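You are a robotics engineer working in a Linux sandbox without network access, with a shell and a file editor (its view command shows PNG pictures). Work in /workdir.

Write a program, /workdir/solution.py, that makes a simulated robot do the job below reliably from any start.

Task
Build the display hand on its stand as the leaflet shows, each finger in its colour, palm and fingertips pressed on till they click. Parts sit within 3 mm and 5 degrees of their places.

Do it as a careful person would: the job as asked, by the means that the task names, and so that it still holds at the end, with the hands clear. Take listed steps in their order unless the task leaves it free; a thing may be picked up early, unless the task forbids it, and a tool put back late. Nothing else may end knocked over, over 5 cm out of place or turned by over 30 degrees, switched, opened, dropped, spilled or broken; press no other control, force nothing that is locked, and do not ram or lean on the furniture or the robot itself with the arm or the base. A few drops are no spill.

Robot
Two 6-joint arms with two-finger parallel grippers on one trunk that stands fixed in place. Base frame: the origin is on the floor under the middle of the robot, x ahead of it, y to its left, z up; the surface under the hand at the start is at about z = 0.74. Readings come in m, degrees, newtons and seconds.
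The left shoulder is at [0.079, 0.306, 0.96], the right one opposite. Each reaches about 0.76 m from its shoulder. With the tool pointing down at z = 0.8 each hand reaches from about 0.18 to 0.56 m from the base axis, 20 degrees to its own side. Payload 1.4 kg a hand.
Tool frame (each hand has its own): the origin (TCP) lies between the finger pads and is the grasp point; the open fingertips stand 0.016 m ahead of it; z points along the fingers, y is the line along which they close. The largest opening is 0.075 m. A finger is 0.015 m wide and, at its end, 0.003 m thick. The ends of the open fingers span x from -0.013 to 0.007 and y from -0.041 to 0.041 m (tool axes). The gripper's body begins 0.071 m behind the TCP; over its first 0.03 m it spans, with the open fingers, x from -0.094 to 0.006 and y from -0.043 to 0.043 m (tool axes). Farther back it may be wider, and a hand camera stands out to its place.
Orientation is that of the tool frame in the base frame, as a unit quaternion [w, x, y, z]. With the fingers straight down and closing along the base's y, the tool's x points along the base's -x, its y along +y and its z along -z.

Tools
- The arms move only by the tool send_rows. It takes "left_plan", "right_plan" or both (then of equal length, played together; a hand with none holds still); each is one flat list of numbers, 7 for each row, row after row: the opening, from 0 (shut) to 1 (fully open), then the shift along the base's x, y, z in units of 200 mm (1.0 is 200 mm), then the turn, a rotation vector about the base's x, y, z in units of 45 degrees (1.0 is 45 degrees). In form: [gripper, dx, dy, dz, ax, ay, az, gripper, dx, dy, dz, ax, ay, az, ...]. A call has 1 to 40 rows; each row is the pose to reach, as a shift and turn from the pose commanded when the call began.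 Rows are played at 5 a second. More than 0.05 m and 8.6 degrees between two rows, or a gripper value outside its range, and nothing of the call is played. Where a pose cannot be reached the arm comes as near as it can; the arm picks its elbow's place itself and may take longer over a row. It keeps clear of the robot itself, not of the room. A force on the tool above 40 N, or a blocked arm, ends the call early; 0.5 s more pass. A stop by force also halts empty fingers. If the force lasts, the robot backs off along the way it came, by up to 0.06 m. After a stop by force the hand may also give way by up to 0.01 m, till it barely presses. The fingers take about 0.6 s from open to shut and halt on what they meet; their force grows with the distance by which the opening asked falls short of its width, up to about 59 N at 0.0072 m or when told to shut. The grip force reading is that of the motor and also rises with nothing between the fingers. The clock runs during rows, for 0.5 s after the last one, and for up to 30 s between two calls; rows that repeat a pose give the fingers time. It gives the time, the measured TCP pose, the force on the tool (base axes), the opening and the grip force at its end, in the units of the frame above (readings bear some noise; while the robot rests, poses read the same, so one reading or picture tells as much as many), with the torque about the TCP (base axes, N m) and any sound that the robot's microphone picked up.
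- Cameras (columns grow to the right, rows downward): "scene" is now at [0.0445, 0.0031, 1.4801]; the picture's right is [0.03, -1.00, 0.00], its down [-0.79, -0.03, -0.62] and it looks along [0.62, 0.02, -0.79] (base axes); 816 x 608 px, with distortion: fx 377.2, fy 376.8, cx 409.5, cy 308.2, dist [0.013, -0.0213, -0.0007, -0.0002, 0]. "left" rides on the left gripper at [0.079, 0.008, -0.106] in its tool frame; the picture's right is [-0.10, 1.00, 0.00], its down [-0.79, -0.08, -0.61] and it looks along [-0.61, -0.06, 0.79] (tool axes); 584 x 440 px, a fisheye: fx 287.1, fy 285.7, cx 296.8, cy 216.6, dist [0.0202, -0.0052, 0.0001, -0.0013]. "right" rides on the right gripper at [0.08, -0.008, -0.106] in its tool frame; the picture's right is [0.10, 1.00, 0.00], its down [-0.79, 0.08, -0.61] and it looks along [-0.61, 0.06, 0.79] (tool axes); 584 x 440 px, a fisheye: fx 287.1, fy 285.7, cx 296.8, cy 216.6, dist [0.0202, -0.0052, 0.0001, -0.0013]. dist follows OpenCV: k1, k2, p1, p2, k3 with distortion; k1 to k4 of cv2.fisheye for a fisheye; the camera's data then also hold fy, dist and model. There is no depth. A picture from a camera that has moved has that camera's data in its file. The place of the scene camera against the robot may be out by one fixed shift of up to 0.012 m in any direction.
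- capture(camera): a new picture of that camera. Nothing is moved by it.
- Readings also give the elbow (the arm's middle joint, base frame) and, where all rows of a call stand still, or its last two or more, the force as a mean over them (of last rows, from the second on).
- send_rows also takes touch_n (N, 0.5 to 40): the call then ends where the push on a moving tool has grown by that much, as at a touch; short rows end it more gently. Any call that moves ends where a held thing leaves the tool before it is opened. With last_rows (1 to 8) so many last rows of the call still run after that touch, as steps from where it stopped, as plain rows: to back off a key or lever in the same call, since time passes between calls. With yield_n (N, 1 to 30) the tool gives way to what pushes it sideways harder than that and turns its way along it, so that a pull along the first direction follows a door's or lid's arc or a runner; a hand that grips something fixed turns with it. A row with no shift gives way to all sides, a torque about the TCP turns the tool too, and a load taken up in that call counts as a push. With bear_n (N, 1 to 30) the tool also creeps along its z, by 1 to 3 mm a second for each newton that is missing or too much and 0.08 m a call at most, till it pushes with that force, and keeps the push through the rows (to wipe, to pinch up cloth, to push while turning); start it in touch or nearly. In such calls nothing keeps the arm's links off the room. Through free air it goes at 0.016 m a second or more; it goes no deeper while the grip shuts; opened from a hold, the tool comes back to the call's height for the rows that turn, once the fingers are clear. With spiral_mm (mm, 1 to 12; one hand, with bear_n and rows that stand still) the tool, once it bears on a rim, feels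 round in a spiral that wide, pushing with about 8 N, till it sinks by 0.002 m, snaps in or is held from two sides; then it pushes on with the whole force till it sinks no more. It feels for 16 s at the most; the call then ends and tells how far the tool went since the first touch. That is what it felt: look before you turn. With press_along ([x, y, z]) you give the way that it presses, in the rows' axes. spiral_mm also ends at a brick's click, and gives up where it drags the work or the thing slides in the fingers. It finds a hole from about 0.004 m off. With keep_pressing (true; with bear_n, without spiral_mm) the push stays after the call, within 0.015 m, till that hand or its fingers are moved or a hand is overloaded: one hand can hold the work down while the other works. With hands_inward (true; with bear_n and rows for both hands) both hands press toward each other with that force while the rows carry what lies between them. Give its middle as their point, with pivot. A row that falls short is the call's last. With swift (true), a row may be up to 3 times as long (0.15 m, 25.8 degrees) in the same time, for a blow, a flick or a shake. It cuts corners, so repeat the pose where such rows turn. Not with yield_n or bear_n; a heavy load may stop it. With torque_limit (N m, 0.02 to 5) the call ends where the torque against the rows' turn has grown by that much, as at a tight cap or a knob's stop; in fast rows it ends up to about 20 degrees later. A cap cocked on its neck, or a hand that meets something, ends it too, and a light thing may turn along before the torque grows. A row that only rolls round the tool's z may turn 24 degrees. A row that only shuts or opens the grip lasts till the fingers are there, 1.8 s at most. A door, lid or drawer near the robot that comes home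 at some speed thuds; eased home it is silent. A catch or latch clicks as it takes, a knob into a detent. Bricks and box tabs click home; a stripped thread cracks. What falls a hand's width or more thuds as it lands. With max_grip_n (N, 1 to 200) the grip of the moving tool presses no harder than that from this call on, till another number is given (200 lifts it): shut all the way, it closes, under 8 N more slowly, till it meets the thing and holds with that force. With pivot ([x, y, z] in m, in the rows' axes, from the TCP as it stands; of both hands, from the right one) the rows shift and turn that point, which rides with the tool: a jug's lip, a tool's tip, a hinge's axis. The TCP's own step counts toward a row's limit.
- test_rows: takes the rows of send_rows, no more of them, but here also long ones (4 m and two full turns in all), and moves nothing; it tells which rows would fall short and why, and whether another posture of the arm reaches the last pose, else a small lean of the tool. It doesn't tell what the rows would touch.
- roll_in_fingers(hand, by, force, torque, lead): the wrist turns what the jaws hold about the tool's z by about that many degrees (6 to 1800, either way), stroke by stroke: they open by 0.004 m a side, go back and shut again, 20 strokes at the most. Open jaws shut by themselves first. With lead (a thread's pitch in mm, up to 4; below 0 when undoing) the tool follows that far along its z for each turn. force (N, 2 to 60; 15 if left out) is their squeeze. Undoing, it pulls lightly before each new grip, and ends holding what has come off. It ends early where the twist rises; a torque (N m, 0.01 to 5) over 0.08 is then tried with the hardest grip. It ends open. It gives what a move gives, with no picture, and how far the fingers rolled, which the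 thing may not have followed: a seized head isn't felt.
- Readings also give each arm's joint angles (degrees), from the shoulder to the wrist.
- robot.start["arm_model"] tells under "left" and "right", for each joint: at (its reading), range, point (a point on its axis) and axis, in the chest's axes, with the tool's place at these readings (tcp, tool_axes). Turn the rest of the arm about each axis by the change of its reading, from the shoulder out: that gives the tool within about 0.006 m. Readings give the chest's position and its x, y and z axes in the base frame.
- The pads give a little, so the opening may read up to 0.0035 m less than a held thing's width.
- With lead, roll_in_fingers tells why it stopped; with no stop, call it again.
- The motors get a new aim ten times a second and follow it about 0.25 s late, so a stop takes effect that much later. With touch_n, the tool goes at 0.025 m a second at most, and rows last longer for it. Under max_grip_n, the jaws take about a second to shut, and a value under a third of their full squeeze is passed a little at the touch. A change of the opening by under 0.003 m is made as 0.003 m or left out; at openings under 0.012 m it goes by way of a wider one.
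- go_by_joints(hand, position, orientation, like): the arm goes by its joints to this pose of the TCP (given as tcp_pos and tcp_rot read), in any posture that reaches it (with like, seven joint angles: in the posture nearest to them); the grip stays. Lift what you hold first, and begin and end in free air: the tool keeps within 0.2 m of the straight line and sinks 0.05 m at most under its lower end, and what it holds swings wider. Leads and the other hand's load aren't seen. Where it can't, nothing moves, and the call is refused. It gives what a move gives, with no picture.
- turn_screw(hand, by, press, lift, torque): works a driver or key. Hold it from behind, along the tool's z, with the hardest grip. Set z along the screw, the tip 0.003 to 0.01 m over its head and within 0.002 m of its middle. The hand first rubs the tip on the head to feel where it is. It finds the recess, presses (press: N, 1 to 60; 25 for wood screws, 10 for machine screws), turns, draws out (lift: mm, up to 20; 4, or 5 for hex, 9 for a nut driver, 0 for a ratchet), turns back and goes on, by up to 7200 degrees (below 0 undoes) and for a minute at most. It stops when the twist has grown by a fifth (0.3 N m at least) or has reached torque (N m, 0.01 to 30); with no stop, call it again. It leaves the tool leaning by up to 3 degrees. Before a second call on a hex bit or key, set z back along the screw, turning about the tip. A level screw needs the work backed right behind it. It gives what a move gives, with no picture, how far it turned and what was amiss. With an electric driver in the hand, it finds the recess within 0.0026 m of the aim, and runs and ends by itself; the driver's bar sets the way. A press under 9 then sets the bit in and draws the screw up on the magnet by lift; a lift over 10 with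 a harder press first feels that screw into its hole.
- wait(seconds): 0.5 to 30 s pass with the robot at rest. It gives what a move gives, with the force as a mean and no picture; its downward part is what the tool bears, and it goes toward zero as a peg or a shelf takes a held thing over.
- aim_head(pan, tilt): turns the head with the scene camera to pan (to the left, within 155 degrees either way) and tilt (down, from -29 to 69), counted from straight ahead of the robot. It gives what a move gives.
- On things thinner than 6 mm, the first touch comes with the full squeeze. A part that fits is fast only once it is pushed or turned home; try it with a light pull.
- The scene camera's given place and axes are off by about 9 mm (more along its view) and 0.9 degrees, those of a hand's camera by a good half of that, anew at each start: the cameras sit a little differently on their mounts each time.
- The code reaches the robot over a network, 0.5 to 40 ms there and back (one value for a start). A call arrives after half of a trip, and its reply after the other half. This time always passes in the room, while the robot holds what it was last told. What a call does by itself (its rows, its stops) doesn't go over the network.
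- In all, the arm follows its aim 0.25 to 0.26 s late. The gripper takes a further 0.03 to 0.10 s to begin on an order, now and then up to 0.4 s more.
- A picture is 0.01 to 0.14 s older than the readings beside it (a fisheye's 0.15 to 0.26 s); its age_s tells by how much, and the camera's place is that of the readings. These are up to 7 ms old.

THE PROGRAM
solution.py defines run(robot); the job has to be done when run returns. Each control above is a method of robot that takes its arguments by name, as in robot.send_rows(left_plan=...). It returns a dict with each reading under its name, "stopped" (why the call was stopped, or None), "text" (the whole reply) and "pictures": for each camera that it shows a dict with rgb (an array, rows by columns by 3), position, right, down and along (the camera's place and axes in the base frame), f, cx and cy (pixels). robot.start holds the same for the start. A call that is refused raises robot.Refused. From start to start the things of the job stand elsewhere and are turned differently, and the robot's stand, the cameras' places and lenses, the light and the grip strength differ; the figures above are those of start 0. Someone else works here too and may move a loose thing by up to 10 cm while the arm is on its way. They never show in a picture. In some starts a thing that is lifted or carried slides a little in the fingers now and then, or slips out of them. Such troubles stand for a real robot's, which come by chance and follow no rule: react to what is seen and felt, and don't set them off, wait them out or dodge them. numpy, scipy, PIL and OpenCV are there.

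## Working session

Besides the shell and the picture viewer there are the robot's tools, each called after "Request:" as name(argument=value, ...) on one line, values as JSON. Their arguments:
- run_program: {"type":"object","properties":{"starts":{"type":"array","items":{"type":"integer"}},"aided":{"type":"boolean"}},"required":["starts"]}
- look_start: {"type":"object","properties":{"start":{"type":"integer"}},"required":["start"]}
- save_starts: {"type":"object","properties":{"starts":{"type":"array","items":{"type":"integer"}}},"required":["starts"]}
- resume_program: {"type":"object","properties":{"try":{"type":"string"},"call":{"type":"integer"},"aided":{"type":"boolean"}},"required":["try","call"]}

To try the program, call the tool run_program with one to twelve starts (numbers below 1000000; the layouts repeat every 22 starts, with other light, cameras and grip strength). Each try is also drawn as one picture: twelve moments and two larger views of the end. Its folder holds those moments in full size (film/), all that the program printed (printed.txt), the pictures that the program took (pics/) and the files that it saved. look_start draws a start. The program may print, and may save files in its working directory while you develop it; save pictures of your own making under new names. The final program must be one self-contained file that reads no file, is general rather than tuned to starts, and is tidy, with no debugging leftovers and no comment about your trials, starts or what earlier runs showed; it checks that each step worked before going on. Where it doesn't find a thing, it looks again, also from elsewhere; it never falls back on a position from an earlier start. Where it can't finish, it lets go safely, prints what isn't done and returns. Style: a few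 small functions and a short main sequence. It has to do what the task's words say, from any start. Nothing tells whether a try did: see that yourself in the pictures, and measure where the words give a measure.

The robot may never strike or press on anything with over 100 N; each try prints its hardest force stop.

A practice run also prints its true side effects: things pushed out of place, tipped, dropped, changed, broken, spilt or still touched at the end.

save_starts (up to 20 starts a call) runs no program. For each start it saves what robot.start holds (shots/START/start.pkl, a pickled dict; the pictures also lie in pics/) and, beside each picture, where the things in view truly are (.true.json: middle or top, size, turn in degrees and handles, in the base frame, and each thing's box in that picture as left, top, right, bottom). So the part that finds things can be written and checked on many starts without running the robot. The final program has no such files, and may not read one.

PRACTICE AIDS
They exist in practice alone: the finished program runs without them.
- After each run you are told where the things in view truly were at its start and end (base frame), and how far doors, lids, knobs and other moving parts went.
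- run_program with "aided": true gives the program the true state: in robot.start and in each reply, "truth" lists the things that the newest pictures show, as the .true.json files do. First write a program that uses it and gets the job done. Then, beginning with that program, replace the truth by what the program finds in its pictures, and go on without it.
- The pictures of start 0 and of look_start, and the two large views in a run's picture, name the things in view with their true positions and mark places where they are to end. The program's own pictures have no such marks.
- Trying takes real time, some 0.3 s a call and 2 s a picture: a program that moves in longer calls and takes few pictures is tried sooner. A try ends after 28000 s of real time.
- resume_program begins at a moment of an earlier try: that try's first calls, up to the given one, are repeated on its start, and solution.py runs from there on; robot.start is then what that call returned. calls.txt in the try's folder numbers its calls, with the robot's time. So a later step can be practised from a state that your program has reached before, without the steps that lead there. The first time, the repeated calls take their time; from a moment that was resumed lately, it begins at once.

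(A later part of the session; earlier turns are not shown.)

```bash
cd /workdir && ls && wc -l src/*.py && cat mk.sh sum.sh && ls runs 2>/dev/null | tail -5
```

```text
__pycache__
att.txt
ba.py
body.pkl
dbg.py
dev.py
e1.py
e2.py
e3.py
e30.py
e4.py
e40.py
e41.py
e42.py
e43.py
e50.py
ed.py
exp_head.py
final_v7.py
flip_023_start11.pkl
flip_023_start12.pkl
gaps.pkl
gaps2.pkl
kin.py
mk.sh
models.py
mont.py
o.sh
off.py
old_route.py
pics
plan23.txt
plan24a.txt
plan24b.txt
plot.py
probe.py
res.py
runs
s.sh
shapefit.py
shots
solution.py
src
src_v1
src_v2
src_v3
src_v4
src_v5
src_v6
src_v7
start0
sum.sh
t1.py
t10.py
t11.py
t12.py
t13.py
t14.py
t15.py
t16.py
t17.py
t18.py
t19.py
t2.py
t20.py
t21.py
t22.py
t23.py
t24.py
t25.py
t26.py
t27.py
t28.py
t29.py
t3.py
t30.py
t31.py
t32.py
t33.py
t34.py
t35.py
t36.py
t37.py
t38.py
t39.py
t4.py
t40.py
t41.py
t42.py
t43.py
t44.py
t45.py
t46.py
t47.py
t48.py
t49.py
t5.py
t50.py
t51.py
t52.py
t53.py
t54.py
t55.py
t56.py
t57.py
t58.py
t59.py
t6.py
t60.py
t61.py
t62.py
t63.py
t64.py
t65.py
t66.py
t67.py
t68.py
t7.py
t70.py
t71.py
t71a.txt
t71b.txt
t72.py
t73.py
t74.py
t75.py
t8.py
tips.sh
v
vis.py
where.json
  194 src/a_base.py
  629 src/b_see.py
  284 src/c_move.py
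  200 src/d_plan.py
  391 src/e_job.py
 1698 total
#!/bin/bash
# mk.sh [experiment.py]: builds the development solution.py
cd /workdir; cat src/*.py dbg.py shapefit.py $1 dev.py > solution.py; python3 -m py_compile solution.py
#!/bin/bash
# sum.sh RUN: anomalies per start
for d in /workdir/runs/$1_*; do f=$d/out.txt; echo "== $(basename $d) snaps $(grep -c 'heard: snap' $f) moves $(grep -c ^MOVE $f) miss $(grep -c MISS $f) nt $(grep -c 'NOT TAKEN' $f) $(grep ^END $f | cut -c1-80) $(cat $d/printed.txt | head -3)"; awk '/^MOVE/{mv=$2" "$3" "$4" "$5" "$6} /MISS|SLIP|UNSEEN|click False|Trace/||(/^  !/&&!/None \[.heard: snap.\]/){print "   ",mv,"|",$0}' $f | sed 's/  */ /g' | cut -c1-${W:-190}; done
042_start76
042_start77
042_start79
042_start80
042_start81
```

```bash
cd /workdir && cat src/e_job.py
```

```text
# ---------------------------------------------------------------- the job

# Poses for the right hand from which its camera surveys the table: x, y, z, yaw, lean.
VIEWS = [(0.28, -0.32, 0.95, 0, 0), (0.32, -0.12, 0.97, 60, 5), (0.44, -0.2, 0.99, -25, 25), (0.36, -0.34, 0.94, 40, -5)]
# Where a part is tried, in mm from its pin, till it goes on.
SEARCH = [(0, 0), (0, 0), (0, 2.5), (0, -2.5), (2.5, 0), (-2.5, 0)]
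# Rounds of pushes, in newtons, for the parts that have to click.
PUSHES = {"palm": [(9, 22, 28, 33), (28, 33, 36)], "fingertip": [(9, 17), (17, 22, 28), (22, 28, 33), (28, 33, 33)]}
HAND_ROOM = box((-80, 80), (-22, 22), (55, 205))


class Seat(NamedTuple):
    """Where a part ends on its support, and how far above that it meets its pin (all in mm)."""
    part: str
    support: Thing
    x: float
    z: float
    entry: float

    @property
    def clicks(self):
        return self.part in PUSHES

    def places(self, thing):
        tight = self.support.name == "palm"
        spare = 0 if self.clicks else self.entry - (12 if tight else 30)
        return [Place(self.support.pose() @ frame(np.array([self.x, 0, self.z]) * MM, turn(z=yaw)), (self.entry + 20) * MM,
                      spare * MM, (5 if tight else 14) * MM, 22 * self.clicks, 180 if thing.round else 40)
                for yaw in ((0,) if thing.round else (0, np.pi))]

    def occupant(self, things):
        return next((thing for thing in things.values() if thing.parent is self.support and thing.name.startswith(self.part)
                     and abs(thing.local()[0, 3] / MM - self.x) < 10), None)


def leaflet(things):
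    """The leaflet's steps, each a list of seats."""
    stand, palm, wrist = things["stand"], things["palm"], PLATE + CUFF_HEIGHT
    steps = [[Seat(part, stand, 0, z, TENON_TOP - z)]
             for part, z in (("cuff", PLATE), ("wrist ring", wrist), ("palm", wrist + RING_HEIGHT))]
    steps += [[Seat(f"{kind} {colour} segment", palm, x, foot + sum(lengths[:row]), sum(lengths[row:]) + PIN_STUB)
               for colour, (x, foot, lengths) in DIGITS.items() if row < len(lengths)] for row, kind in enumerate(("long", "short"))]
    tips = [Seat("fingertip", palm, x, foot + sum(lengths), PIN_STUB) for x, foot, lengths in DIGITS.values()]
    return steps + [sorted(tips, key=lambda seat: seat.z)]


class Threading:
    """Brings a held part down its pin to target, its final pose on the support."""

    def __init__(self, arm, seat, target):
        self.arm, self.thing, self.seat, self.target, self.entry = arm, arm.load, seat, target, seat.entry * MM

    def offset(self):
        return (inverse(self.seat.support.pose() @ self.target) @ self.thing.pose())[:3, 3]

    def tool_at(self, offset):
        """The tool's pose with the part upright at an offset from its target."""
        return self.seat.support.pose() @ self.target @ frame(offset) @ inverse(self.thing.local())

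    def go_to(self, height):
        self.arm.line(self.tool_at(height * UP))

    def align(self, aside):
        """Corrects the part's place and lean just over the pin by the pictures; true if they showed enough to go on."""
        shown = set()
        for _ in range(4):
            self.thing.unsettle(0.3)
            shown.update(*map(self.arm.world.look, [self.arm.hand] + ["scene"] * self.seat.clicks))
            leans = self.thing.pose()[2, 2] < np.cos(2.5 * DEG)
            if leans:
                self.go_to(self.entry + 7 * MM)
            mouth = self.tool_at(np.r_[np.multiply(aside, MM), self.entry])
            if self.arm.nudge(self.thing.local()[:3, 3], mouth, 0.9 * MM, dipping=True)[0] < 0.9 * MM and not leans:
                break
        return (self.thing.round or self.thing in shown) and self.seat.support.bearer() in map(Thing.bearer, shown)

    def press_home(self):
        """Pushes ever harder till the part clicks, unless it strays or isn't on its pin."""
        start = self.offset()[:2]
        for forces in PUSHES[self.seat.part]:
            for force in forces:
                if self.arm.push(self.tool_at(np.r_[start, self.offset()[2]]), force):
                    return True
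                if np.linalg.norm(self.offset()[:2] - start) > 5 * MM or self.offset()[2] < -4 * MM:
                    return False
            if self.offset()[2] > self.entry - 3.5 * MM:
                return False
            self.arm.regrip()
        return False

    def attempt(self, aside, lowest):
        """True if the part went onto its pin down to lowest and, where it has to, clicked."""
        if self.offset()[2] < self.entry - 2 * MM:
            self.go_to(self.entry + 20 * MM)
        self.go_to(self.entry + 7 * MM)
        if not self.align(aside):
            return False
        mouth = self.thing.local()[:3, 3]
        self.arm.dip(mouth, self.offset()[2] - self.entry + 5 * MM)
        if self.offset()[2] > self.entry - 4 * MM:
            self.arm.wiggle(mouth)
        if self.offset()[2] > self.entry + 3 * MM:
            return False
        if self.seat.entry == PIN_STUB:
            return self.press_home()
        self.go_to(max(lowest, self.entry - 15 * MM))
        if self.offset()[2] > self.entry - 6 * MM:
            return False
        self.go_to(lowest)
        return not self.seat.clicks or self.press_home()


class Builder:
    """The skills of the job."""

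    def __init__(self, robot):
        self.world = World(robot)
        self.things = self.world.things
        self.arms = {hand: Arm(robot, self.world, hand) for hand in SIDE}
        self.area = None

    def use(self, hand):
        """The arm of that hand, with the other one out of its way."""
        for arm in self.arms.values():
            if arm.hand != hand:
                arm.park()
        return self.arms.get(hand)

    def overview(self):
        self.use(None)
        return self.world.look("scene")

    def view(self, hand, x, y, z, yaw, lean):
        arm = self.use(hand)
        for height in (z, z + 0.05):
            q = arm.reach(frame((x, -y * SIDE[hand], height), tool_axes(-yaw * DEG * SIDE[hand], lean * DEG)))
            if q is not None and arm.room(q, self.world.cloud()) > 0.02:
                arm.travel(q)
                return self.world.look(hand)

    def survey(self):
        """Finds the parts, and learns the arms' errors from a few views."""
        self.use(None)
        sight = self.world.sight("scene")
        self.world.fixtures = sight.upright_card()
        sight.study()
        for hand, view in itertools.product(SIDE, VIEWS):
            self.view(hand, *view)
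        self.find([self.things["stand"]])
        self.area = ConvexHull([t.middle()[:2] for t in self.things.values() if t.known]).equations
        for thing in self.things.values():
            thing.may_lie = True

    def find(self, things):
        """Looks with the head and then with the hands till the place of one of these things is known."""
        def found():
            return [thing for thing in things if thing.known and not thing.lost]

        for look in [self.overview] + [partial(self.view, hand, *view) for hand, view in itertools.product(SIDE, VIEWS)] + [self.overview]:
            if not found():
                look()
        if not found():
            raise Stuck(f"the {things[0].name} can't be found")
        return found()

    def stops(self, thing, avoiding=None):
        """Places on a few empty spots among the parts, handy for either arm or for both."""
        grid = np.mgrid[0.2:0.7:0.015, -0.6:0.6:0.015].reshape(2, -1).T
        grid = grid[(grid @ self.area[:, :2].T + self.area[:, 2]).max(1) < 0]
        room = cKDTree(self.world.cloud(thing)[:, :2]).query(grid)[0]
        for other, distance in [(self.things["stand"], 0.1)] + [(avoiding, 0.22)] * bool(avoiding):
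            room = np.minimum(room, np.linalg.norm(grid - other.middle()[:2], axis=1) - distance)
        room -= abs(thing.skin[:, 0]).max()
        far = np.array([np.linalg.norm(grid - shoulder(hand)[:2], axis=1) for hand in SIDE])
        spots, free = [], room > min(0.025, room.max() / 2)
        for unhandy in (abs(far - 0.38).max(0), *abs(far - 0.38), abs(far - 0.38).max(0), *abs(far - 0.3)):
            if free.any():
                spots.append(grid[free][(np.minimum(room, 0.08) - 0.5 * unhandy)[free].argmax()])
                free &= np.linalg.norm(grid - spots[-1], axis=1) > 0.06
        return [Place(frame(np.r_[spot, 0]) @ rest) for spot in spots for rest in thing.stop_poses()]

    def take(self, arm, move):
        """Picks a thing up; false if it isn't where it was thought to be, or the fingers get no hold of it."""
        def shows():
            return thing in self.world.look(arm.hand) or thing in self.world.look("scene")

        def moved():
            change = inverse(way.place.T) @ thing.pose()
            return np.linalg.norm(change[:3, 3]) > 5 * MM or np.linalg.norm(rotvec(change)) > 10 * DEG

        def tool():
            return thing.pose() @ inverse(way.place.T) @ way.tool

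        thing, way = move.thing, move.take
        _, point, width = move.grip.hold.on(thing)
        arm.opening = min(width + way.place.play, OPEN)
        arm.travel(way.hover)
        measured = shows()
        if moved():
            return False
        if measured or len(thing.failures) > 1 and not thing.lost:
            arrived = arm.line(raised(tool(), 1 * MM))
            shows()
            if arrived and not moved() and arm.nudge(GRIP_POINT, tool(), 1.5 * MM)[-1] < 4 * MM:
                arm.pick(thing, point, width)
            if not arm.load:
                arm.grip(width + way.place.play)
            arm.rise(way.place.rise)
        if not arm.load:
            thing.failures.append(move.grip)
        self.world.look(arm.hand)
        return bool(arm.load)

    def set_down(self, arm, way, target):
        thing = arm.load
        arm.travel(way.hover)
        thing.unsettle(1)
        self.world.look(arm.hand)
        arm.line(target @ inverse(thing.local()))
        arm.release(way.place.play)
        thing.lay(frame((thing.middle() - apply(way.place.T, thing.solids[0].middle)) * (1, 1, 0)) @ way.place.T, 3)
        arm.rise(way.place.rise)
        self.world.look(arm.hand)

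    def thread(self, arm, move, seat, target):
        """Puts the held part on its seat; it stays in the hand if it won't go on and comes off again."""
        thing, way, threading = move.thing, move.put, Threading(arm, seat, target)
        try:
            arm.travel(way.hover)
            thing.unsettle(1)
            self.world.look(arm.hand)
            if not any(threading.attempt(aside, way.height) for aside in SEARCH):
                thing.failures.append(move.grip)
                threading.go_to(way.place.rise)
                if threading.offset()[2] > threading.entry:
                    return
                print(f"The {thing.name} sticks on its pin and may not be home.")
        except Slipped:
            if np.linalg.norm(threading.offset()[:2]) > 5 * MM:
                raise
        felt = bool(arm.load)
        arm.release(way.place.play)
        thing.put(seat.support, target, [0.4, 0.4, 6 if seat.clicks and not felt else 2, 0.5, 0.5, 0 if thing.round else 2])
        arm.rise(way.place.rise - way.height)
        if felt:
            self.world.look(arm.hand)
        elif self.unseen([thing]):
            thing.drop()
        elif thing.gap() > 3 * MM:
            thing.put(None, thing.pose(), [1, 1, 1, 1, 1, 1])

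    def unseen(self, parts):
        """Looks at fitted parts from before or behind the hand, and gives those that don't show."""
        middle, across = np.mean([part.middle() for part in parts], 0), heading(self.things["stand"].pose()[:3, 1])
        cloud, views = self.world.cloud(), []
        for arm, yaw, lean in itertools.product(self.arms.values(), range(0, 360, 20), (25, 40)):
            tool = frame(middle, tool_axes(across + yaw * DEG, lean * DEG)) @ frame(-0.12 * UP)
            q = arm.reach(tool)
            if q is not None and arm.room(q, cloud) > 0.02:
                views.append((posture_cost(q, tool) + 2 * np.sin(yaw * DEG) ** 2 - lean / 40, arm.hand, q))
        for _, hand, q in sorted(views, key=lambda view: view[0])[:9:4]:
            if parts:
                self.use(hand).travel(q)
                fits = self.world.look(hand)
                parts = [part for part in parts if fits.get(part, 0) < 0.45 or part.gap() < -4 * MM]
        return parts

    def check(self, seats):
        """True unless a part that was felt to go onto one of these seats doesn't show there but on the table."""
        unseen = self.unseen([seat.occupant(self.things) for seat in seats])
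        for part in unseen:
            part.lost = True
            self.overview()
            part.lost = False
            if part.parent:
                print(f"The {part.name} went onto its pin but doesn't show in the pictures.")
        return all(part.parent for part in unseen)

    def carry(self, move, seat=None):
        """Makes one move, onto a seat or to a stop on the table; a part that doesn't get there is put back."""
        arm, thing = self.use(move.grip.hand), move.thing
        target = move.put.tool @ inverse(move.take.tool) @ move.take.place.T
        on_support = inverse(seat.support.pose()) @ target if seat else None
        try:
            try:
                if self.take(arm, move):
                    self.thread(arm, move, seat, on_support) if seat else self.set_down(arm, move.put, target)
            finally:
                if arm.load:
                    self.set_down(arm, move.take, move.take.place.T)
                    self.overview()
        except Slipped:
            arm.release(5 * MM)
            thing.drop()
            arm.rise(20 * MM)
            self.world.robot.wait(seconds=3)

    def drag(self, thing, arm, stages):
        """Draws a thing along under the shut fingertips."""
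        place = thing.middle()
        self.use(arm.hand).opening = 0
        arm.travel(arm.reach(stages[0], 0))
        self.world.look(arm.hand)
        shift = frame(thing.middle() - place)
        if not thing.lost and np.linalg.norm(shift[:3, 3]) < 15 * MM:
            arm.line(shift @ stages[1])
            arm.line(shift @ stages[-1], 0.008)
            arm.rise(HOVER)
            thing.lay(frame((stages[-1] - stages[1])[:3, 3] / 2) @ thing.pose(), 25)
            self.world.look(arm.hand)

    def blocker(self, thing, possible):
        """The nearest loose part that keeps something from being possible for a thing, if any does."""
        others = sorted((t for t in self.world.loose() if t.known and t is not thing), key=lambda t: np.linalg.norm(t.middle() - thing.middle()))
        if possible(self.world.cloud(thing, *others)) and not possible(self.world.cloud(thing)):
            return next(other for n, other in enumerate(others) if possible(self.world.cloud(thing, *others[:n + 1])))

    def free(self, thing):
        """Gets at a thing that no grip reaches: clears away a neighbour that is in the way, or drags it. False if it can't."""
        arms = self.arms.values()
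        blocker = self.blocker(thing, partial(grips_at, arms, thing, thing.pose()))
        if not blocker and (drag := first_drag(arms, thing, self.world.cloud(thing))):
            self.drag(thing, *drag)
            return True
        blocker = blocker or self.blocker(thing, partial(first_drag, arms, thing))
        move = blocker and plan(arms, blocker, self.stops(blocker, thing), [], self.world.cloud(blocker), True)
        if move:
            self.carry(move)
        return bool(move)

    def clear_site(self):
        """Fetches the finger parts that the finished hand would make hard to get at."""
        arms, stand = self.arms.values(), self.things["stand"]
        site = np.vstack([self.world.fixtures, apply(stand.pose(), np.vstack([stand.skin, HAND_ROOM.skin(8 * MM)]))])
        for thing in [t for t in self.world.loose() if t.known and t.radius < 15 * MM and t.round]:
            for _ in range(5):
                if any(way.cost < 1.2 for way in ways(arms, thing, holds(thing), Place(thing.pose()), site).values()):
                    break
                move = plan(arms, thing, self.stops(thing), [], self.world.cloud(thing), True)
                if move:
                    self.carry(move)
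                elif not self.free(thing):
                    break
                self.find([thing])

    def parts_for(self, seat):
        return self.find([thing for thing in self.world.loose() if thing.name.startswith(seat.part)])

    def advance(self, seats):
        """Makes one move toward filling one of the seats."""
        if any(thing.lost for thing in self.things.values()):
            self.overview()
        self.find([self.things["stand"]])
        for askew, seat in itertools.product((False, True), seats):
            parts = self.parts_for(seat)
            goals = seat.places(parts[0])
            for detours in (False, True):
                moves = [plan(self.arms.values(), thing, goals, self.stops(thing) * detours, self.world.cloud(thing), askew) for thing in parts]
                move = min(filter(None, moves), key=lambda m: m.cost, default=None)
                if move and (detours or move.cost < REGRIP_COST):
                    return self.carry(move, seat if any(move.put.place is goal for goal in goals) else None)
        if not any(self.free(thing) for seat in seats for thing in self.parts_for(seat)):
            raise Stuck(f"the {seats[0].part} can't be reached")

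    def empty(self, seats):
        return [seat for seat in seats if not seat.occupant(self.things)]

    def do_step(self, seats):
        """Fills the seats of one step and checks them."""
        for _ in range(10 + 4 * len(seats)):
            if self.empty(seats):
                self.advance(self.empty(seats))
            elif self.check(seats):
                return
        raise Stuck("a part doesn't go on")


def run(robot):
    builder = Builder(robot)
    steps = leaflet(builder.things)
    try:
        builder.survey()
        builder.clear_site()
        for seats in steps:
            builder.do_step(seats)
    except (Stuck, robot.Refused) as trouble:
        print(f"Stopped: {trouble}. Not fitted: {', '.join(seat.part for seat in builder.empty(sum(steps, [])))}.")
    with suppress(Stuck, robot.Refused):
        builder.use(None)
```

```bash
cd /workdir && cat src/c_move.py src/d_plan.py
```

```text
# ---------------------------------------------------------------- clearance

def stacked_planes(solids):
    most = max(len(solid.planes) for solid in solids)
    return np.array([np.resize(solid.planes, (most, 4)) for solid in solids], np.float32)


TOOL_PLANES = stacked_planes(FINGER_SOLIDS[1] + GRIPPER_SOLIDS)
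BODY_CORNERS = np.vstack([solid.corners for solid in GRIPPER_SOLIDS])
FINGER_CORNERS = np.vstack([solid.corners for solid in FINGER_SOLIDS[1] + FINGER_SOLIDS[-1]])
HAND_CAMERA = MM * np.array([79, 0, -106])
TOOL_OUTLINE = np.vstack([HAND_CAMERA, MM * np.array([(-44, 0, -166)] + [(x, side * y, z) for side in (1, -1) for x, y, z in
                                                                         ((-90, 40, -85), (0, 40, -85), (0, 20, 5))])])
BEAM_MIDDLE, BEAM_HALF = np.array([0, 0, 0.843]), np.array([0.187, 0.47, 0.04])


def clearance(T, width, cloud, margin=0.0):
    """How near a tool at T comes to a cloud of points, up to 30 mm; all but the fingers count margin nearer."""
    local = (cloud - T[:3, 3]) @ T[:3, :3]
    local[:, 1] = abs(local[:, 1])
    local = local[(local[:, 1] < 0.09) & (abs(local[:, 0]) < 0.13) & (local[:, 2] < 0.046)].astype(np.float32)
    if not len(local):
        return 0.03
    planes, fingers = TOOL_PLANES.copy(), len(FINGER_PIECES)
    planes[:fingers, :, 3] -= planes[:fingers, :, 1] * width / 2
    planes[fingers:, :, 3] -= margin
    return min((planes[..., :3] @ local.T + planes[..., 3:]).max(1).min(), 0.03)


def height_over_table(T, margin=0.0):
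    return min((FINGER_CORNERS @ T[2, :3]).min(), (BODY_CORNERS @ T[2, :3]).min() - margin) + T[2, 3] - TABLE


def link_clearance(points, axes, cloud):
    """How near the forearm, the wrist and the motor that stands out from it come to the table or a cloud of points."""
    middles = np.vstack([np.linspace(points[2], points[3], 5)[2:], points[4], points[4] - 0.068 * axes[4]])
    lowest = middles[:, 2].min()
    high = cloud[cloud[:, 2] > lowest - 0.08]
    return np.linalg.norm(high[:, None] - middles, axis=2).min(initial=min(0.08, lowest - TABLE)) - 0.05


def body_clearance(hand, q):
    """How near an arm comes to the room that the robot keeps round its beam, its post and the upper arm."""
    T, joints, _ = forward(hand, q)
    points = np.vstack([np.linspace(joints[2], joints[3], 3), apply(T, TOOL_OUTLINE)])
    outside = abs(points - BEAM_MIDDLE) - BEAM_HALF
    beam = np.linalg.norm(outside.clip(0), axis=1) + outside.max(1).clip(None, 0)
    upper_arm = np.linalg.norm(points[3:, None] - np.linspace(joints[1], joints[2], 9), axis=2)
    return min(beam[:3].min() - 0.04, beam[3:].min(), np.linalg.norm(points[:, :2], axis=1).min() - 0.1, upper_arm.min() - 0.07)


def raised(T, height):
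    return frame(height * UP) @ T


# ---------------------------------------------------------------- moving

GRIP_POINT = np.array([0, 0, 12 * MM])
LAG = np.radians([0.17, 0.39, 0.35, 0.26, 0.27, 0.27])
COMPLIANCE = ArmModel.FLEX + 1 / np.array([80, 80, 80, 11, 11, 11])
LIFTS = np.radians([(0, -a, b, -c, 0, 0) for a, b, c in
                    ((0, 0, 0), (10, 0, 0), (20, 0, 0), (20, 20, 0), (20, 0, 20), (35, 10, 0), (35, 35, 0), (50, 30, 10))])


def pushing(hand, q, force, point=GRIP_POINT):
    """The joint aims with which an arm held at q exerts a force at a point of its tool."""
    T, points, axes = forward(hand, q)
    return q + COMPLIANCE * (np.cross(axes, apply(T, point) - points) @ force)


class Stuck(Exception):
    """The job can't go on."""


class Slipped(Exception):
    """A held thing has left the fingers."""


class Arm:
    """Moves one arm through joint angles, allowing for its joints' friction and give."""

    def __init__(self, robot, world, hand):
        self.robot, self.world, self.hand, self.model = robot, world, hand, world.arms[hand]
        self.aim, self.opening, self.load, self.span, self.clicked = self.model.q, OPEN, None, 0, False
        self.parking, self.aim_doubt = np.radians([75 * SIDE[hand], -5, 100, 65, 0, 0]), 0.3

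    def read(self, name):
        return self.world.reading[f"{self.hand}_{name}"]

    def pose(self):
        return self.model.pose()

    def reach(self, T, spare=3 * DEG):
        """The posture for a true tool pose, flex aside; None if it lies too near the arm's limits."""
        q = self.model.readings_for(T, exact=False)
        return q if q is not None and (q > LOWEST + spare).all() and (q < HIGHEST - spare).all() and q[2] > 25 * DEG else None

    def bearing(self, q):
        """How far the joints' aims have to lie beyond q to bear the load."""
        return pushing(self.hand, q, self.load.weight * UP) - q if self.load else np.zeros(6)

    def send(self, path, rest=1, step=0.03):
        """Plays a path of joint aims as rows; true if nothing stood in the way."""
        aims = [self.aim]
        for q in path:
            aims += list(np.linspace(aims[-1], q, self.steps(aims[-1], q, step) + 1)[1:])
        aims += aims[-1:] * rest * (6 if aims[-1][2] < 55 * DEG else 1)  # a stretched arm is slow to settle
        for first in range(0, len(aims) - 1, 24):
            start, *poses = (forward(self.hand, q)[0] for q in aims[first:first + 25])
            rows = [(self.opening / OPEN, *(T - start)[:3, 3] / 0.2, *rotvec(T @ inverse(start)) / (45 * DEG)) for T in poses]
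            reply = self.robot.send_rows(**{self.hand + "_plan": np.ravel(rows).tolist()})
            self.world.take(reply)
            self.clicked |= "snap" in reply["text"] or "click" in reply["text"]
            halted = reply["stopped"] or "short" in reply["text"] or "out of reach" in reply["text"]
            self.aim = aims[first + len(rows)]
            if halted:  # the robot now aims at where it stood under load, before it sprang back
                gap = max((aim - self.model.q for aim in aims[first + 1:first + 25]), key=np.linalg.norm)
                self.aim, self.aim_doubt = self.model.q + 0.09 * gap * ("blocked" in reply["text"]), 0.8
            if self.load and self.read("width") < self.span / 2:
                self.load = None
                raise Slipped
            if halted or "leant" in reply["text"]:
                return False
        return True

    def follow(self, path, step, free=False):
        """Goes along joint readings and ends at rest on the last; in free air, that shows where the robot truly aims."""
        lead, aims = self.aim - self.model.q, []
        for before, q in zip([self.model.q] + path, path):
            lead = np.where(abs(q - before) > 0.05 * DEG, self.bearing(q) + LAG * np.sign(q - before), lead)
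            aims.append(q + lead)
        if not self.send(aims, 1, step):
            return False
        self.model.came_from(before)
        if free:
            seen = self.model.q + lead
            far = np.linalg.norm((forward(self.hand, seen)[0] - forward(self.hand, self.aim)[0])[:3, 3]) > 10 * MM
            share = max(self.aim_doubt, 0.7 * far, 0.12)
            self.aim, self.aim_doubt = self.aim + share * (seen - self.aim), share / (1 + share)
        return True

    def steps(self, a, b, step):
        poses = [forward(self.hand, q)[0] for q in np.linspace(a, b, 5)]
        shares = [max(np.linalg.norm((B - A)[:3, 3]) / step, np.linalg.norm(rotvec(B @ inverse(A))) / (7 * DEG))
                  for A, B in zip(poses, poses[1:])]
        return max(1, int(np.ceil(4 * max(shares))))

    def line(self, T, step=0.015):
        """Goes straight to a true tool pose, slowing toward the end; true if it gets there."""
        start = self.pose()
        shift, spin = (T - start)[:3, 3], rotvec(T @ inverse(start))
        shares = np.sin(np.linspace(0, np.pi / 2, int(np.linalg.norm(shift) / step) + 2)[1:])
        path = [self.model.readings_for(frame(start[:3, 3] + s * shift, turn(*s * spin) @ start[:3, :3])) for s in shares]
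        path = [np.clip(q, LOWEST, HIGHEST) for q in itertools.takewhile(lambda q: q is not None, path)]
        return bool(path) and self.follow(path, 1.5 * step) and np.linalg.norm((T - self.pose())[:3, 3]) < 15 * MM

    def levers(self, point):
        """How a point of the tool moves and turns with each joint."""
        T, points, axes = forward(self.hand, self.model.q + self.model.slack(self.model.torque, self.model.sides))
        R = self.model.footing()[:3, :3]
        return np.cross(axes, apply(T, point) - points) @ R.T, axes @ R.T

    def shift(self, change):
        """Turns some joints a little while friction holds the others."""
        q, sign = self.model.q + self.bearing(self.model.q), np.sign(change)
        gap = self.aim - q
        return self.send([q + np.where(sign, change + sign * np.maximum(LAG, sign * gap), 0.6 * gap)])

    def nudge(self, point, T, within, dipping=False):
        """Brings a point of the tool to where it lies at pose T, by the fewest and finest joints; gives its distance at each try.

        With dipping it only has to be where the shoulder alone would lower it to there.
        """
        distances, coarseness = [], np.full(6, 0.13 * DEG)
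        while True:
            levers, axes = self.levers(point)
            flatten = np.eye(3) - np.outer(levers[1], UP) / levers[1, 2] * dipping
            miss = np.r_[flatten @ apply(T - self.pose(), point), 0, 0.02 * rotvec(T @ inverse(self.pose()))]
            distances.append(np.linalg.norm(miss[:3]))
            if distances[-1] < within or len(distances) > 5:
                return distances
            effects, offers = np.vstack([flatten @ levers.T, 0.2 * levers[:, 2], 0.02 * axes.T]), []
            for joints in (list(c) for n in (1, 2, 3) for c in itertools.combinations(range(6), n)):
                A, change = np.vstack([effects[:, joints], 0.01 * np.eye(len(joints))]), np.zeros(6)
                change[joints], residual = np.linalg.lstsq(A, np.pad(miss, (0, len(joints))), rcond=None)[:2]
                offers.append((residual.sum() + np.square(A * coarseness[joints]).sum(), change))
            q, change = self.model.q, min(offers, key=lambda offer: offer[0])[1]
            if not self.shift(change):
                return distances + [np.inf]
            coarseness = np.maximum(coarseness, abs(self.model.q - q - change) * (change != 0))

    def dip(self, point, depth):
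        """Lowers a point of the tool by the shoulder alone, which hardly lets it stray."""
        return self.shift(-depth / self.levers(point)[0][1, 2] * (np.arange(6) == 1))

    def wiggle(self, point):
        """Leans lightly on a point of the load and urges it to all sides in turn, so that a chamfer can draw it in."""
        forces = [(1.2 * np.cos(a), 1.2 * np.sin(a), -2.5) for a in np.arange(0, 720, 60) * DEG]
        self.send([pushing(self.hand, self.model.q, force, point) for force in [-2.5 * UP] * 2 + forces + [-2.5 * UP, -2 * UP]])

    def push(self, T, force):
        """Gives one short push straight down from a true tool pose; true if a click was heard."""
        self.clicked, q = False, self.model.readings_for(T)
        if q is not None:
            self.send([pushing(self.hand, q, -f * UP) for f in (0.9 * force, force, 0.97 * force, 1.5)], 0, 0.025)
        return self.clicked

    def regrip(self):
        """Lets go for a moment, which takes the strain off a part that is wedged on its pin."""
        self.send([self.model.q])
        T = self.pose()
        self.grip(self.span + 5 * MM)
        self.nudge(GRIP_POINT, T, 2.5 * MM)
        self.grip(0)

    def grip(self, opening):
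        self.opening = float(np.clip(opening, 0, OPEN))
        self.send([self.aim])

    def pick(self, thing, point, width):
        """Shuts the fingers on a point of a thing, which is the load from then on if the width is right."""
        self.grip(0)
        self.span = self.read("width")
        thing.lost = not 0.6 * width < self.span < width + 4 * MM
        if not thing.lost:
            held = inverse(self.pose()) @ thing.pose()
            spot, axis = apply(held, point), held[:3, 2]
            squaring = turn(*np.cross(axis, axis * (1, 0, 1)) * (abs(axis[1]) < 0.3))
            thing.put(self.model, frame(spot * (1, 0, 1), squaring) @ frame(-spot) @ held, [1, 0.3, 1, 1, 2, 1], spot * (1, 0, 1))
            self.load = thing

    def release(self, play):
        self.load = None
        self.grip(self.span + play)

    def rise(self, height):
        self.line(raised(self.pose(), height))

    def room(self, q, cloud):
        """The clearance of the arm and its load at some joint readings."""
        T, points, axes = forward(self.hand, q + self.model.slack(gravity_torque(self.hand, q), 0))
        T, points = self.model.footing() @ T, apply(self.model.footing(), points)
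        room = min(clearance(T, max(self.opening, self.read("width")), cloud), height_over_table(T),
                   link_clearance(points, axes, cloud), body_clearance(self.hand, q))
        if self.load:
            held = T @ self.load.local()
            near = apply(inverse(held), cloud)
            near = near[np.linalg.norm(near, axis=1) < self.load.height + 0.1]
            room = min([room, apply(held, self.load.skin)[:, 2].min() - TABLE]
                       + [solid.distances(near).max(1).min(initial=1) for solid in self.load.solids[:2]])
        return room

    def route(self, goal):
        """The shortest of some ways to a posture that keep well clear of everything, else the one that lacks least room."""
        def lacks(q):
            wanted = min([0.02] + [room + MM * abs(q - end).max() / DEG for end, room in ends])
            return (max(wanted - self.room(q, cloud), 0) / (4 * MM)) ** 2

        start, cloud = self.model.q, self.world.cloud(self.load)
        ends = [(q, max(self.room(q, cloud) - 1 * MM, 0)) for q in (start, goal)]
        least, best = np.inf, None
        for out, back in sorted(itertools.product(LIFTS, LIFTS), key=lambda pair: abs(np.array(pair)).sum()):
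            path = [start] + [np.clip(q, LOWEST + 2 * DEG, HIGHEST - 2 * DEG) for q in (start + out, goal + back)] + [goal]
            postures = (q for a, b in zip(path, path[1:]) for q in np.linspace(a, b, int(abs(b - a).max() / (2 * DEG)) + 1)[1:])
            for lack in itertools.accumulate(map(lacks, postures), initial=0):
                if lack > least - 1:
                    break
            else:
                least, best = lack, path
        return [q for a, q in zip(best, best[1:]) if abs(q - a).max() > 1e-6] or [goal]

    def travel(self, goal):
        """Goes through free air to a posture as reach gives it."""
        goal = goal + self.model.slack(0, 0) - self.model.slack(gravity_torque(self.hand, goal), 0)
        for _ in range(3):
            if self.follow(self.route(goal), 0.03 if self.load else 0.045, free=True) or abs(self.model.q - goal).max() < 8 * DEG:
                return
        raise Stuck(f"the {self.hand} arm's way is blocked")

    def park(self):
        if abs(self.model.q - self.parking).max() > 3 * DEG:
            self.travel(self.parking)


# ---------------------------------------------------------------- planning

HOVER, DRAG, DRAG_HOVER = 45 * MM, 70 * MM, 25 * MM
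SPINS = {spin: frame(R=turn(z=spin * DEG)) for spin in range(0, 360, 15)}
REGRIP_COST = 2.5


class Hold(NamedTuple):
    """A way to hold a thing: across an upright line at x (mm), the fingers leaning from it and, if it lies, askew."""
    x: float
    lean: int
    skew: int = 0

    def on(self, thing):
        """The tool's axes, the point between the pads and the width there, all in the thing's frame."""
        axes = turn(x=self.skew * DEG) @ tool_axes(0, self.lean * DEG)
        if not thing.round:
            top = next(foot + sum(lengths) + PIN_STUB for x, foot, lengths in DIGITS.values() if x == self.x)
            return axes, np.array([self.x, 0, top - 10]) * MM, 2 * PIN_RADIUS * MM
        height = 10 * MM if thing.colour in ("blue", "teal") else max(10 * MM, thing.height - 8 * MM)
        corners = thing.solids[0].corners
        across = corners @ axes[:, 1]
        if not self.skew:
            return axes, height * UP, np.ptp(across)
        contacts = np.array([corners[side * across > (side * across).max() - 0.3 * MM].mean(0) for side in (1, -1)])
        return axes, contacts.mean(0) + axes[:, 2] * np.ptp(contacts @ axes[:, 2]) / 2, np.ptp(across)


class Grip(NamedTuple):
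    """A hold by one hand; a thing that isn't round is also held at a certain spin about the gripped line."""
    hand: str
    hold: Hold
    spin: int

    def likeness(self, other):
        alike = self.hand == other.hand and self.hold.skew == other.hold.skew
        return alike * max(1.5 - abs(self.hold.lean - other.hold.lean) / 30, 0)


class Place(NamedTuple):
    """A pose of a thing, reached straight down from rise above it; it may be let go up to spare too high.

    The fingers open by play there, may have to push down by push newtons, and lean by lean degrees at most.
    """
    T: np.ndarray
    rise: float = HOVER
    spare: float = 0
    play: float = 14 * MM
    push: float = 0
    lean: int = 180


class Way(NamedTuple):
    """How a grip works out at a place: the tool's pose there, the joints above it and the height at which to let go."""
    cost: float
    place: Place
    tool: np.ndarray
    hover: np.ndarray
    height: float


class Move(NamedTuple):
    """The first leg of a thing's route, with the cost of the whole route."""
    cost: float
    thing: Thing
    grip: Grip
    take: Way
    put: Way


def holds(thing, askew=False):
    if not thing.round:
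        return [Hold(x, lean) for x, _, _ in DIGITS.values() if abs(x) < 20 for lean in range(-90, 91, 10)]
    square = [Hold(0, lean) for lean in range(-90, 141 if thing.lies() else 91, 10)]
    skews = [skew for skew in range(0, 360, 30 if askew else 90) if skew % 180 and thing.lies()]
    return square + [Hold(0, lean, skew) for skew in skews for lean in range(90, 141, 10 if askew else 25)]


def posture_cost(q, tool):
    """Grows near the joints' ends and with a slanting tool."""
    margin = np.minimum(q - LOWEST, HIGHEST - q) / DEG
    cramped = np.square(np.clip(1 - margin / (15, 15, 40, 15, 20, 20), 0, 1)).sum()
    return cramped + 0.25 * (np.arccos(-tool[2, 2].clip(-1, 1)) ** 2 + 0.5 * q[4] ** 2 + 0.25 * q[5] ** 2)


def shaft(tool, width, place, cloud, skin):
    """The least height over a place that the tool gets down to in the clear, and its clearance on the way.

    Open, it has to pass the thing's own skin as well as the cloud; shut, nothing else may lie between the fingers.
    """
    lowest, room = None, 1
    for height in np.linspace(place.rise, 0, int(place.rise / (8 * MM)) + 2):
        T = raised(tool, height)
        here = min(clearance(T, width + place.play, np.vstack([cloud, skin]), 3 * MM), clearance(T, width, cloud),
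                   height_over_table(T, 2 * MM))
        if here < (3 if lowest is not None and lowest <= place.spare else 1) * MM and here < place.play / 2 - 0.6 * MM:
            break
        lowest, room = height, min(room, here)
    return lowest, room


def hidden(tool, cloud):
    """Whether points of a cloud lie in the hand camera's line of sight to the fingertips."""
    near = (cloud - apply(tool, GRIP_POINT)) @ tool[:3, :3]
    sight = unit(HAND_CAMERA - GRIP_POINT)
    return ((near @ sight > 10 * MM) & (np.linalg.norm(np.cross(near, sight), axis=1) < 5 * MM)).any()


def edge_on(thing, spin):
    """The cost of a spin at which the hand camera sees little of the palm's face."""
    return 0 if thing.round else 0.3 * np.cos(spin * DEG) ** 8


def tool_poses(thing, hold, place, tipped):
    """By spin, the tool's poses with level jaws. If tipped, a thing that is held far aslant stands on its rim."""
    axes, point, _ = hold.on(thing)
    tilt = np.sign(hold.lean) * np.clip(abs(hold.lean) - (45 if hold.lean > 0 else 30), 0, 20) * DEG * tipped
    line = frame((hold.x * MM, 0, 0))
    held = inverse(line) @ frame(thing.radius * abs(np.sin(tilt)) * UP, turn(y=tilt)) @ frame(point, axes) @ frame(-GRIP_POINT)
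    tools = {spin: place.T @ line @ S @ held for spin, S in SPINS.items() if not (hold.skew and spin)}
    return {spin: T for spin, T in tools.items() if abs(T[2, 1]) < 0.1 and height_over_table(raised(T, place.spare)) > 0}, abs(tilt)


def ways(arms, thing, choices, place, cloud, tipped=False):
    """The best way for each grip that serves at a place."""
    cloud = cloud[np.linalg.norm((cloud - place.T[:3, 3])[:, :2], axis=1) < 0.25]
    skin, found = apply(place.T, thing.skin), {}
    for hold in (hold for hold in choices if abs(hold.lean) <= place.lean):
        tools, tilt = tool_poses(thing, hold, place, tipped)
        for arm in arms:
            reached = [(spin, tool, arm.reach(tool), arm.reach(raised(tool, place.rise))) for spin, tool in tools.items()]
            reached = [(max(posture_cost(q, tool) for q in (low, high)) + edge_on(thing, spin), spin, tool, low, high)
                       for spin, tool, low, high in reached if low is not None and high is not None]
            for cost, spin, tool, low, high in sorted(reached, key=lambda r: r[0]):
                grip = Grip(arm.hand, hold, None if thing.round else spin)
                if grip in found and found[grip].cost <= cost:
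                    break
                body = min(body_clearance(arm.hand, q) for q in (high, low, pushing(arm.hand, low, -place.push * UP)))
                if body < 5 * MM:
                    continue
                height, room = shaft(tool, hold.on(thing)[2], place, cloud, skin)
                if height is not None and height <= place.spare and link_clearance(*forward(arm.hand, low)[1:], np.vstack([cloud, skin])) > 0:
                    cost += np.clip(1 - room / (0.4 * place.play + 1 * MM), 0, 1) + (max(0.035 - body, 0) / 0.018) ** 2
                    cost += 8 * height + tilt + 0.3 * bool(hold.skew) + hidden(raised(tool, place.rise - 13 * MM), cloud)
                    cost += bool(place.push) * max(38 - min(low[2], high[2]) / DEG, 0) / 4  # a straight elbow pushes poorly
                    if grip not in found or cost < found[grip].cost:
                        found[grip] = Way(cost, place, tool, high, height)
    return found


def cheapest(offers):
    """Keeps the cheapest way for each grip."""
    return dict(sorted(offers, key=lambda offer: -offer[1].cost))


def plan(arms, thing, goals, stops, cloud, askew=False):
    """The first move of the cheapest route of a thing to one of its goals, by way of stops if need be; or None."""
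    def best():
        moves = [Move(take[g].cost + put[g].cost + sum(map(g.likeness, thing.failures)), thing, g, take[g], put[g])
                 for g in take if g in put]
        return min(moves, key=lambda move: move.cost, default=None)

    take = ways(arms, thing, holds(thing, askew), Place(thing.pose()), cloud)
    choices = list(dict.fromkeys(holds(thing) + [grip.hold for grip in take]))
    put = cheapest(offer for goal in goals for offer in ways(arms, thing, choices, goal, cloud).items()) if take else {}
    if put and stops and not (best() and best().cost < REGRIP_COST):
        leave = [ways(arms, thing, choices, stop, cloud) for stop in stops]
        arrive = [ways(arms, thing, choices, stop, cloud, True) if thing.round and stop.T[2, 2] > 0.5 else w for stop, w in zip(stops, leave)]
        for _ in range(3):
            onward = [min((w[g].cost + put[g].cost for g in w if g in put), default=None) for w in leave]
            put = cheapest(list(put.items()) + [(grip, way._replace(cost=way.cost + REGRIP_COST + rest))
                                                for w, rest in zip(arrive, onward) if rest is not None for grip, way in w.items()])
    return best()


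def grips_at(arms, thing, T, cloud):
    return ways(arms, thing, holds(thing, askew=True), Place(T), cloud)


def drags(arms, thing, cloud):
    """The ways to draw a thing along with shut fingertips: first to where it can be gripped, then toward the table's middle."""
    top = np.r_[thing.middle()[:2], apply(thing.pose(), thing.skin)[:, 2].max() - 7 * MM]
    inward = heading((0.4, 0.5 * top[1]) - top[:2])
    pulls = [turn(z=inward + aside * DEG)[:, 0] for aside in (0, 20, -20, 40, -40, 65, -65, 90, -90)]
    useful = [pull for pull in pulls if grips_at(arms, thing, frame(0.7 * DRAG * pull) @ thing.pose(), cloud)]
    for some, beyond, hooking in itertools.product((useful, pulls[:5]), (1.2, 0.6, 0, -0.3, -0.6), (True, False)):
        for pull, lean, roll, arm in itertools.product(some, range(34, 65, 5), (0, 90, -90), arms):
            axes = tool_axes(heading(-pull if hooking else top - shoulder(arm.hand)), lean * DEG) @ turn(z=roll * DEG)
            tool = frame(top - beyond * thing.radius * pull, axes) @ frame(-16 * MM * UP)
            stages = [raised(tool, DRAG_HOVER)] + [frame(share * DRAG * pull) @ tool for share in np.linspace(0, 1, 5)]
            postures = (arm.reach(T, 0) for T in stages)
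            if height_over_table(tool, 2 * MM) > 0 and all(q is not None and body_clearance(arm.hand, q) > 8 * MM for q in postures):
                yield arm, stages


def first_drag(arms, thing, cloud):
    clear = (drag for drag in drags(arms, thing, cloud) if all(clearance(T, 2 * thing.radius, cloud, 3 * MM) > 3 * MM for T in drag[1]))
    return next(clear, None)
```

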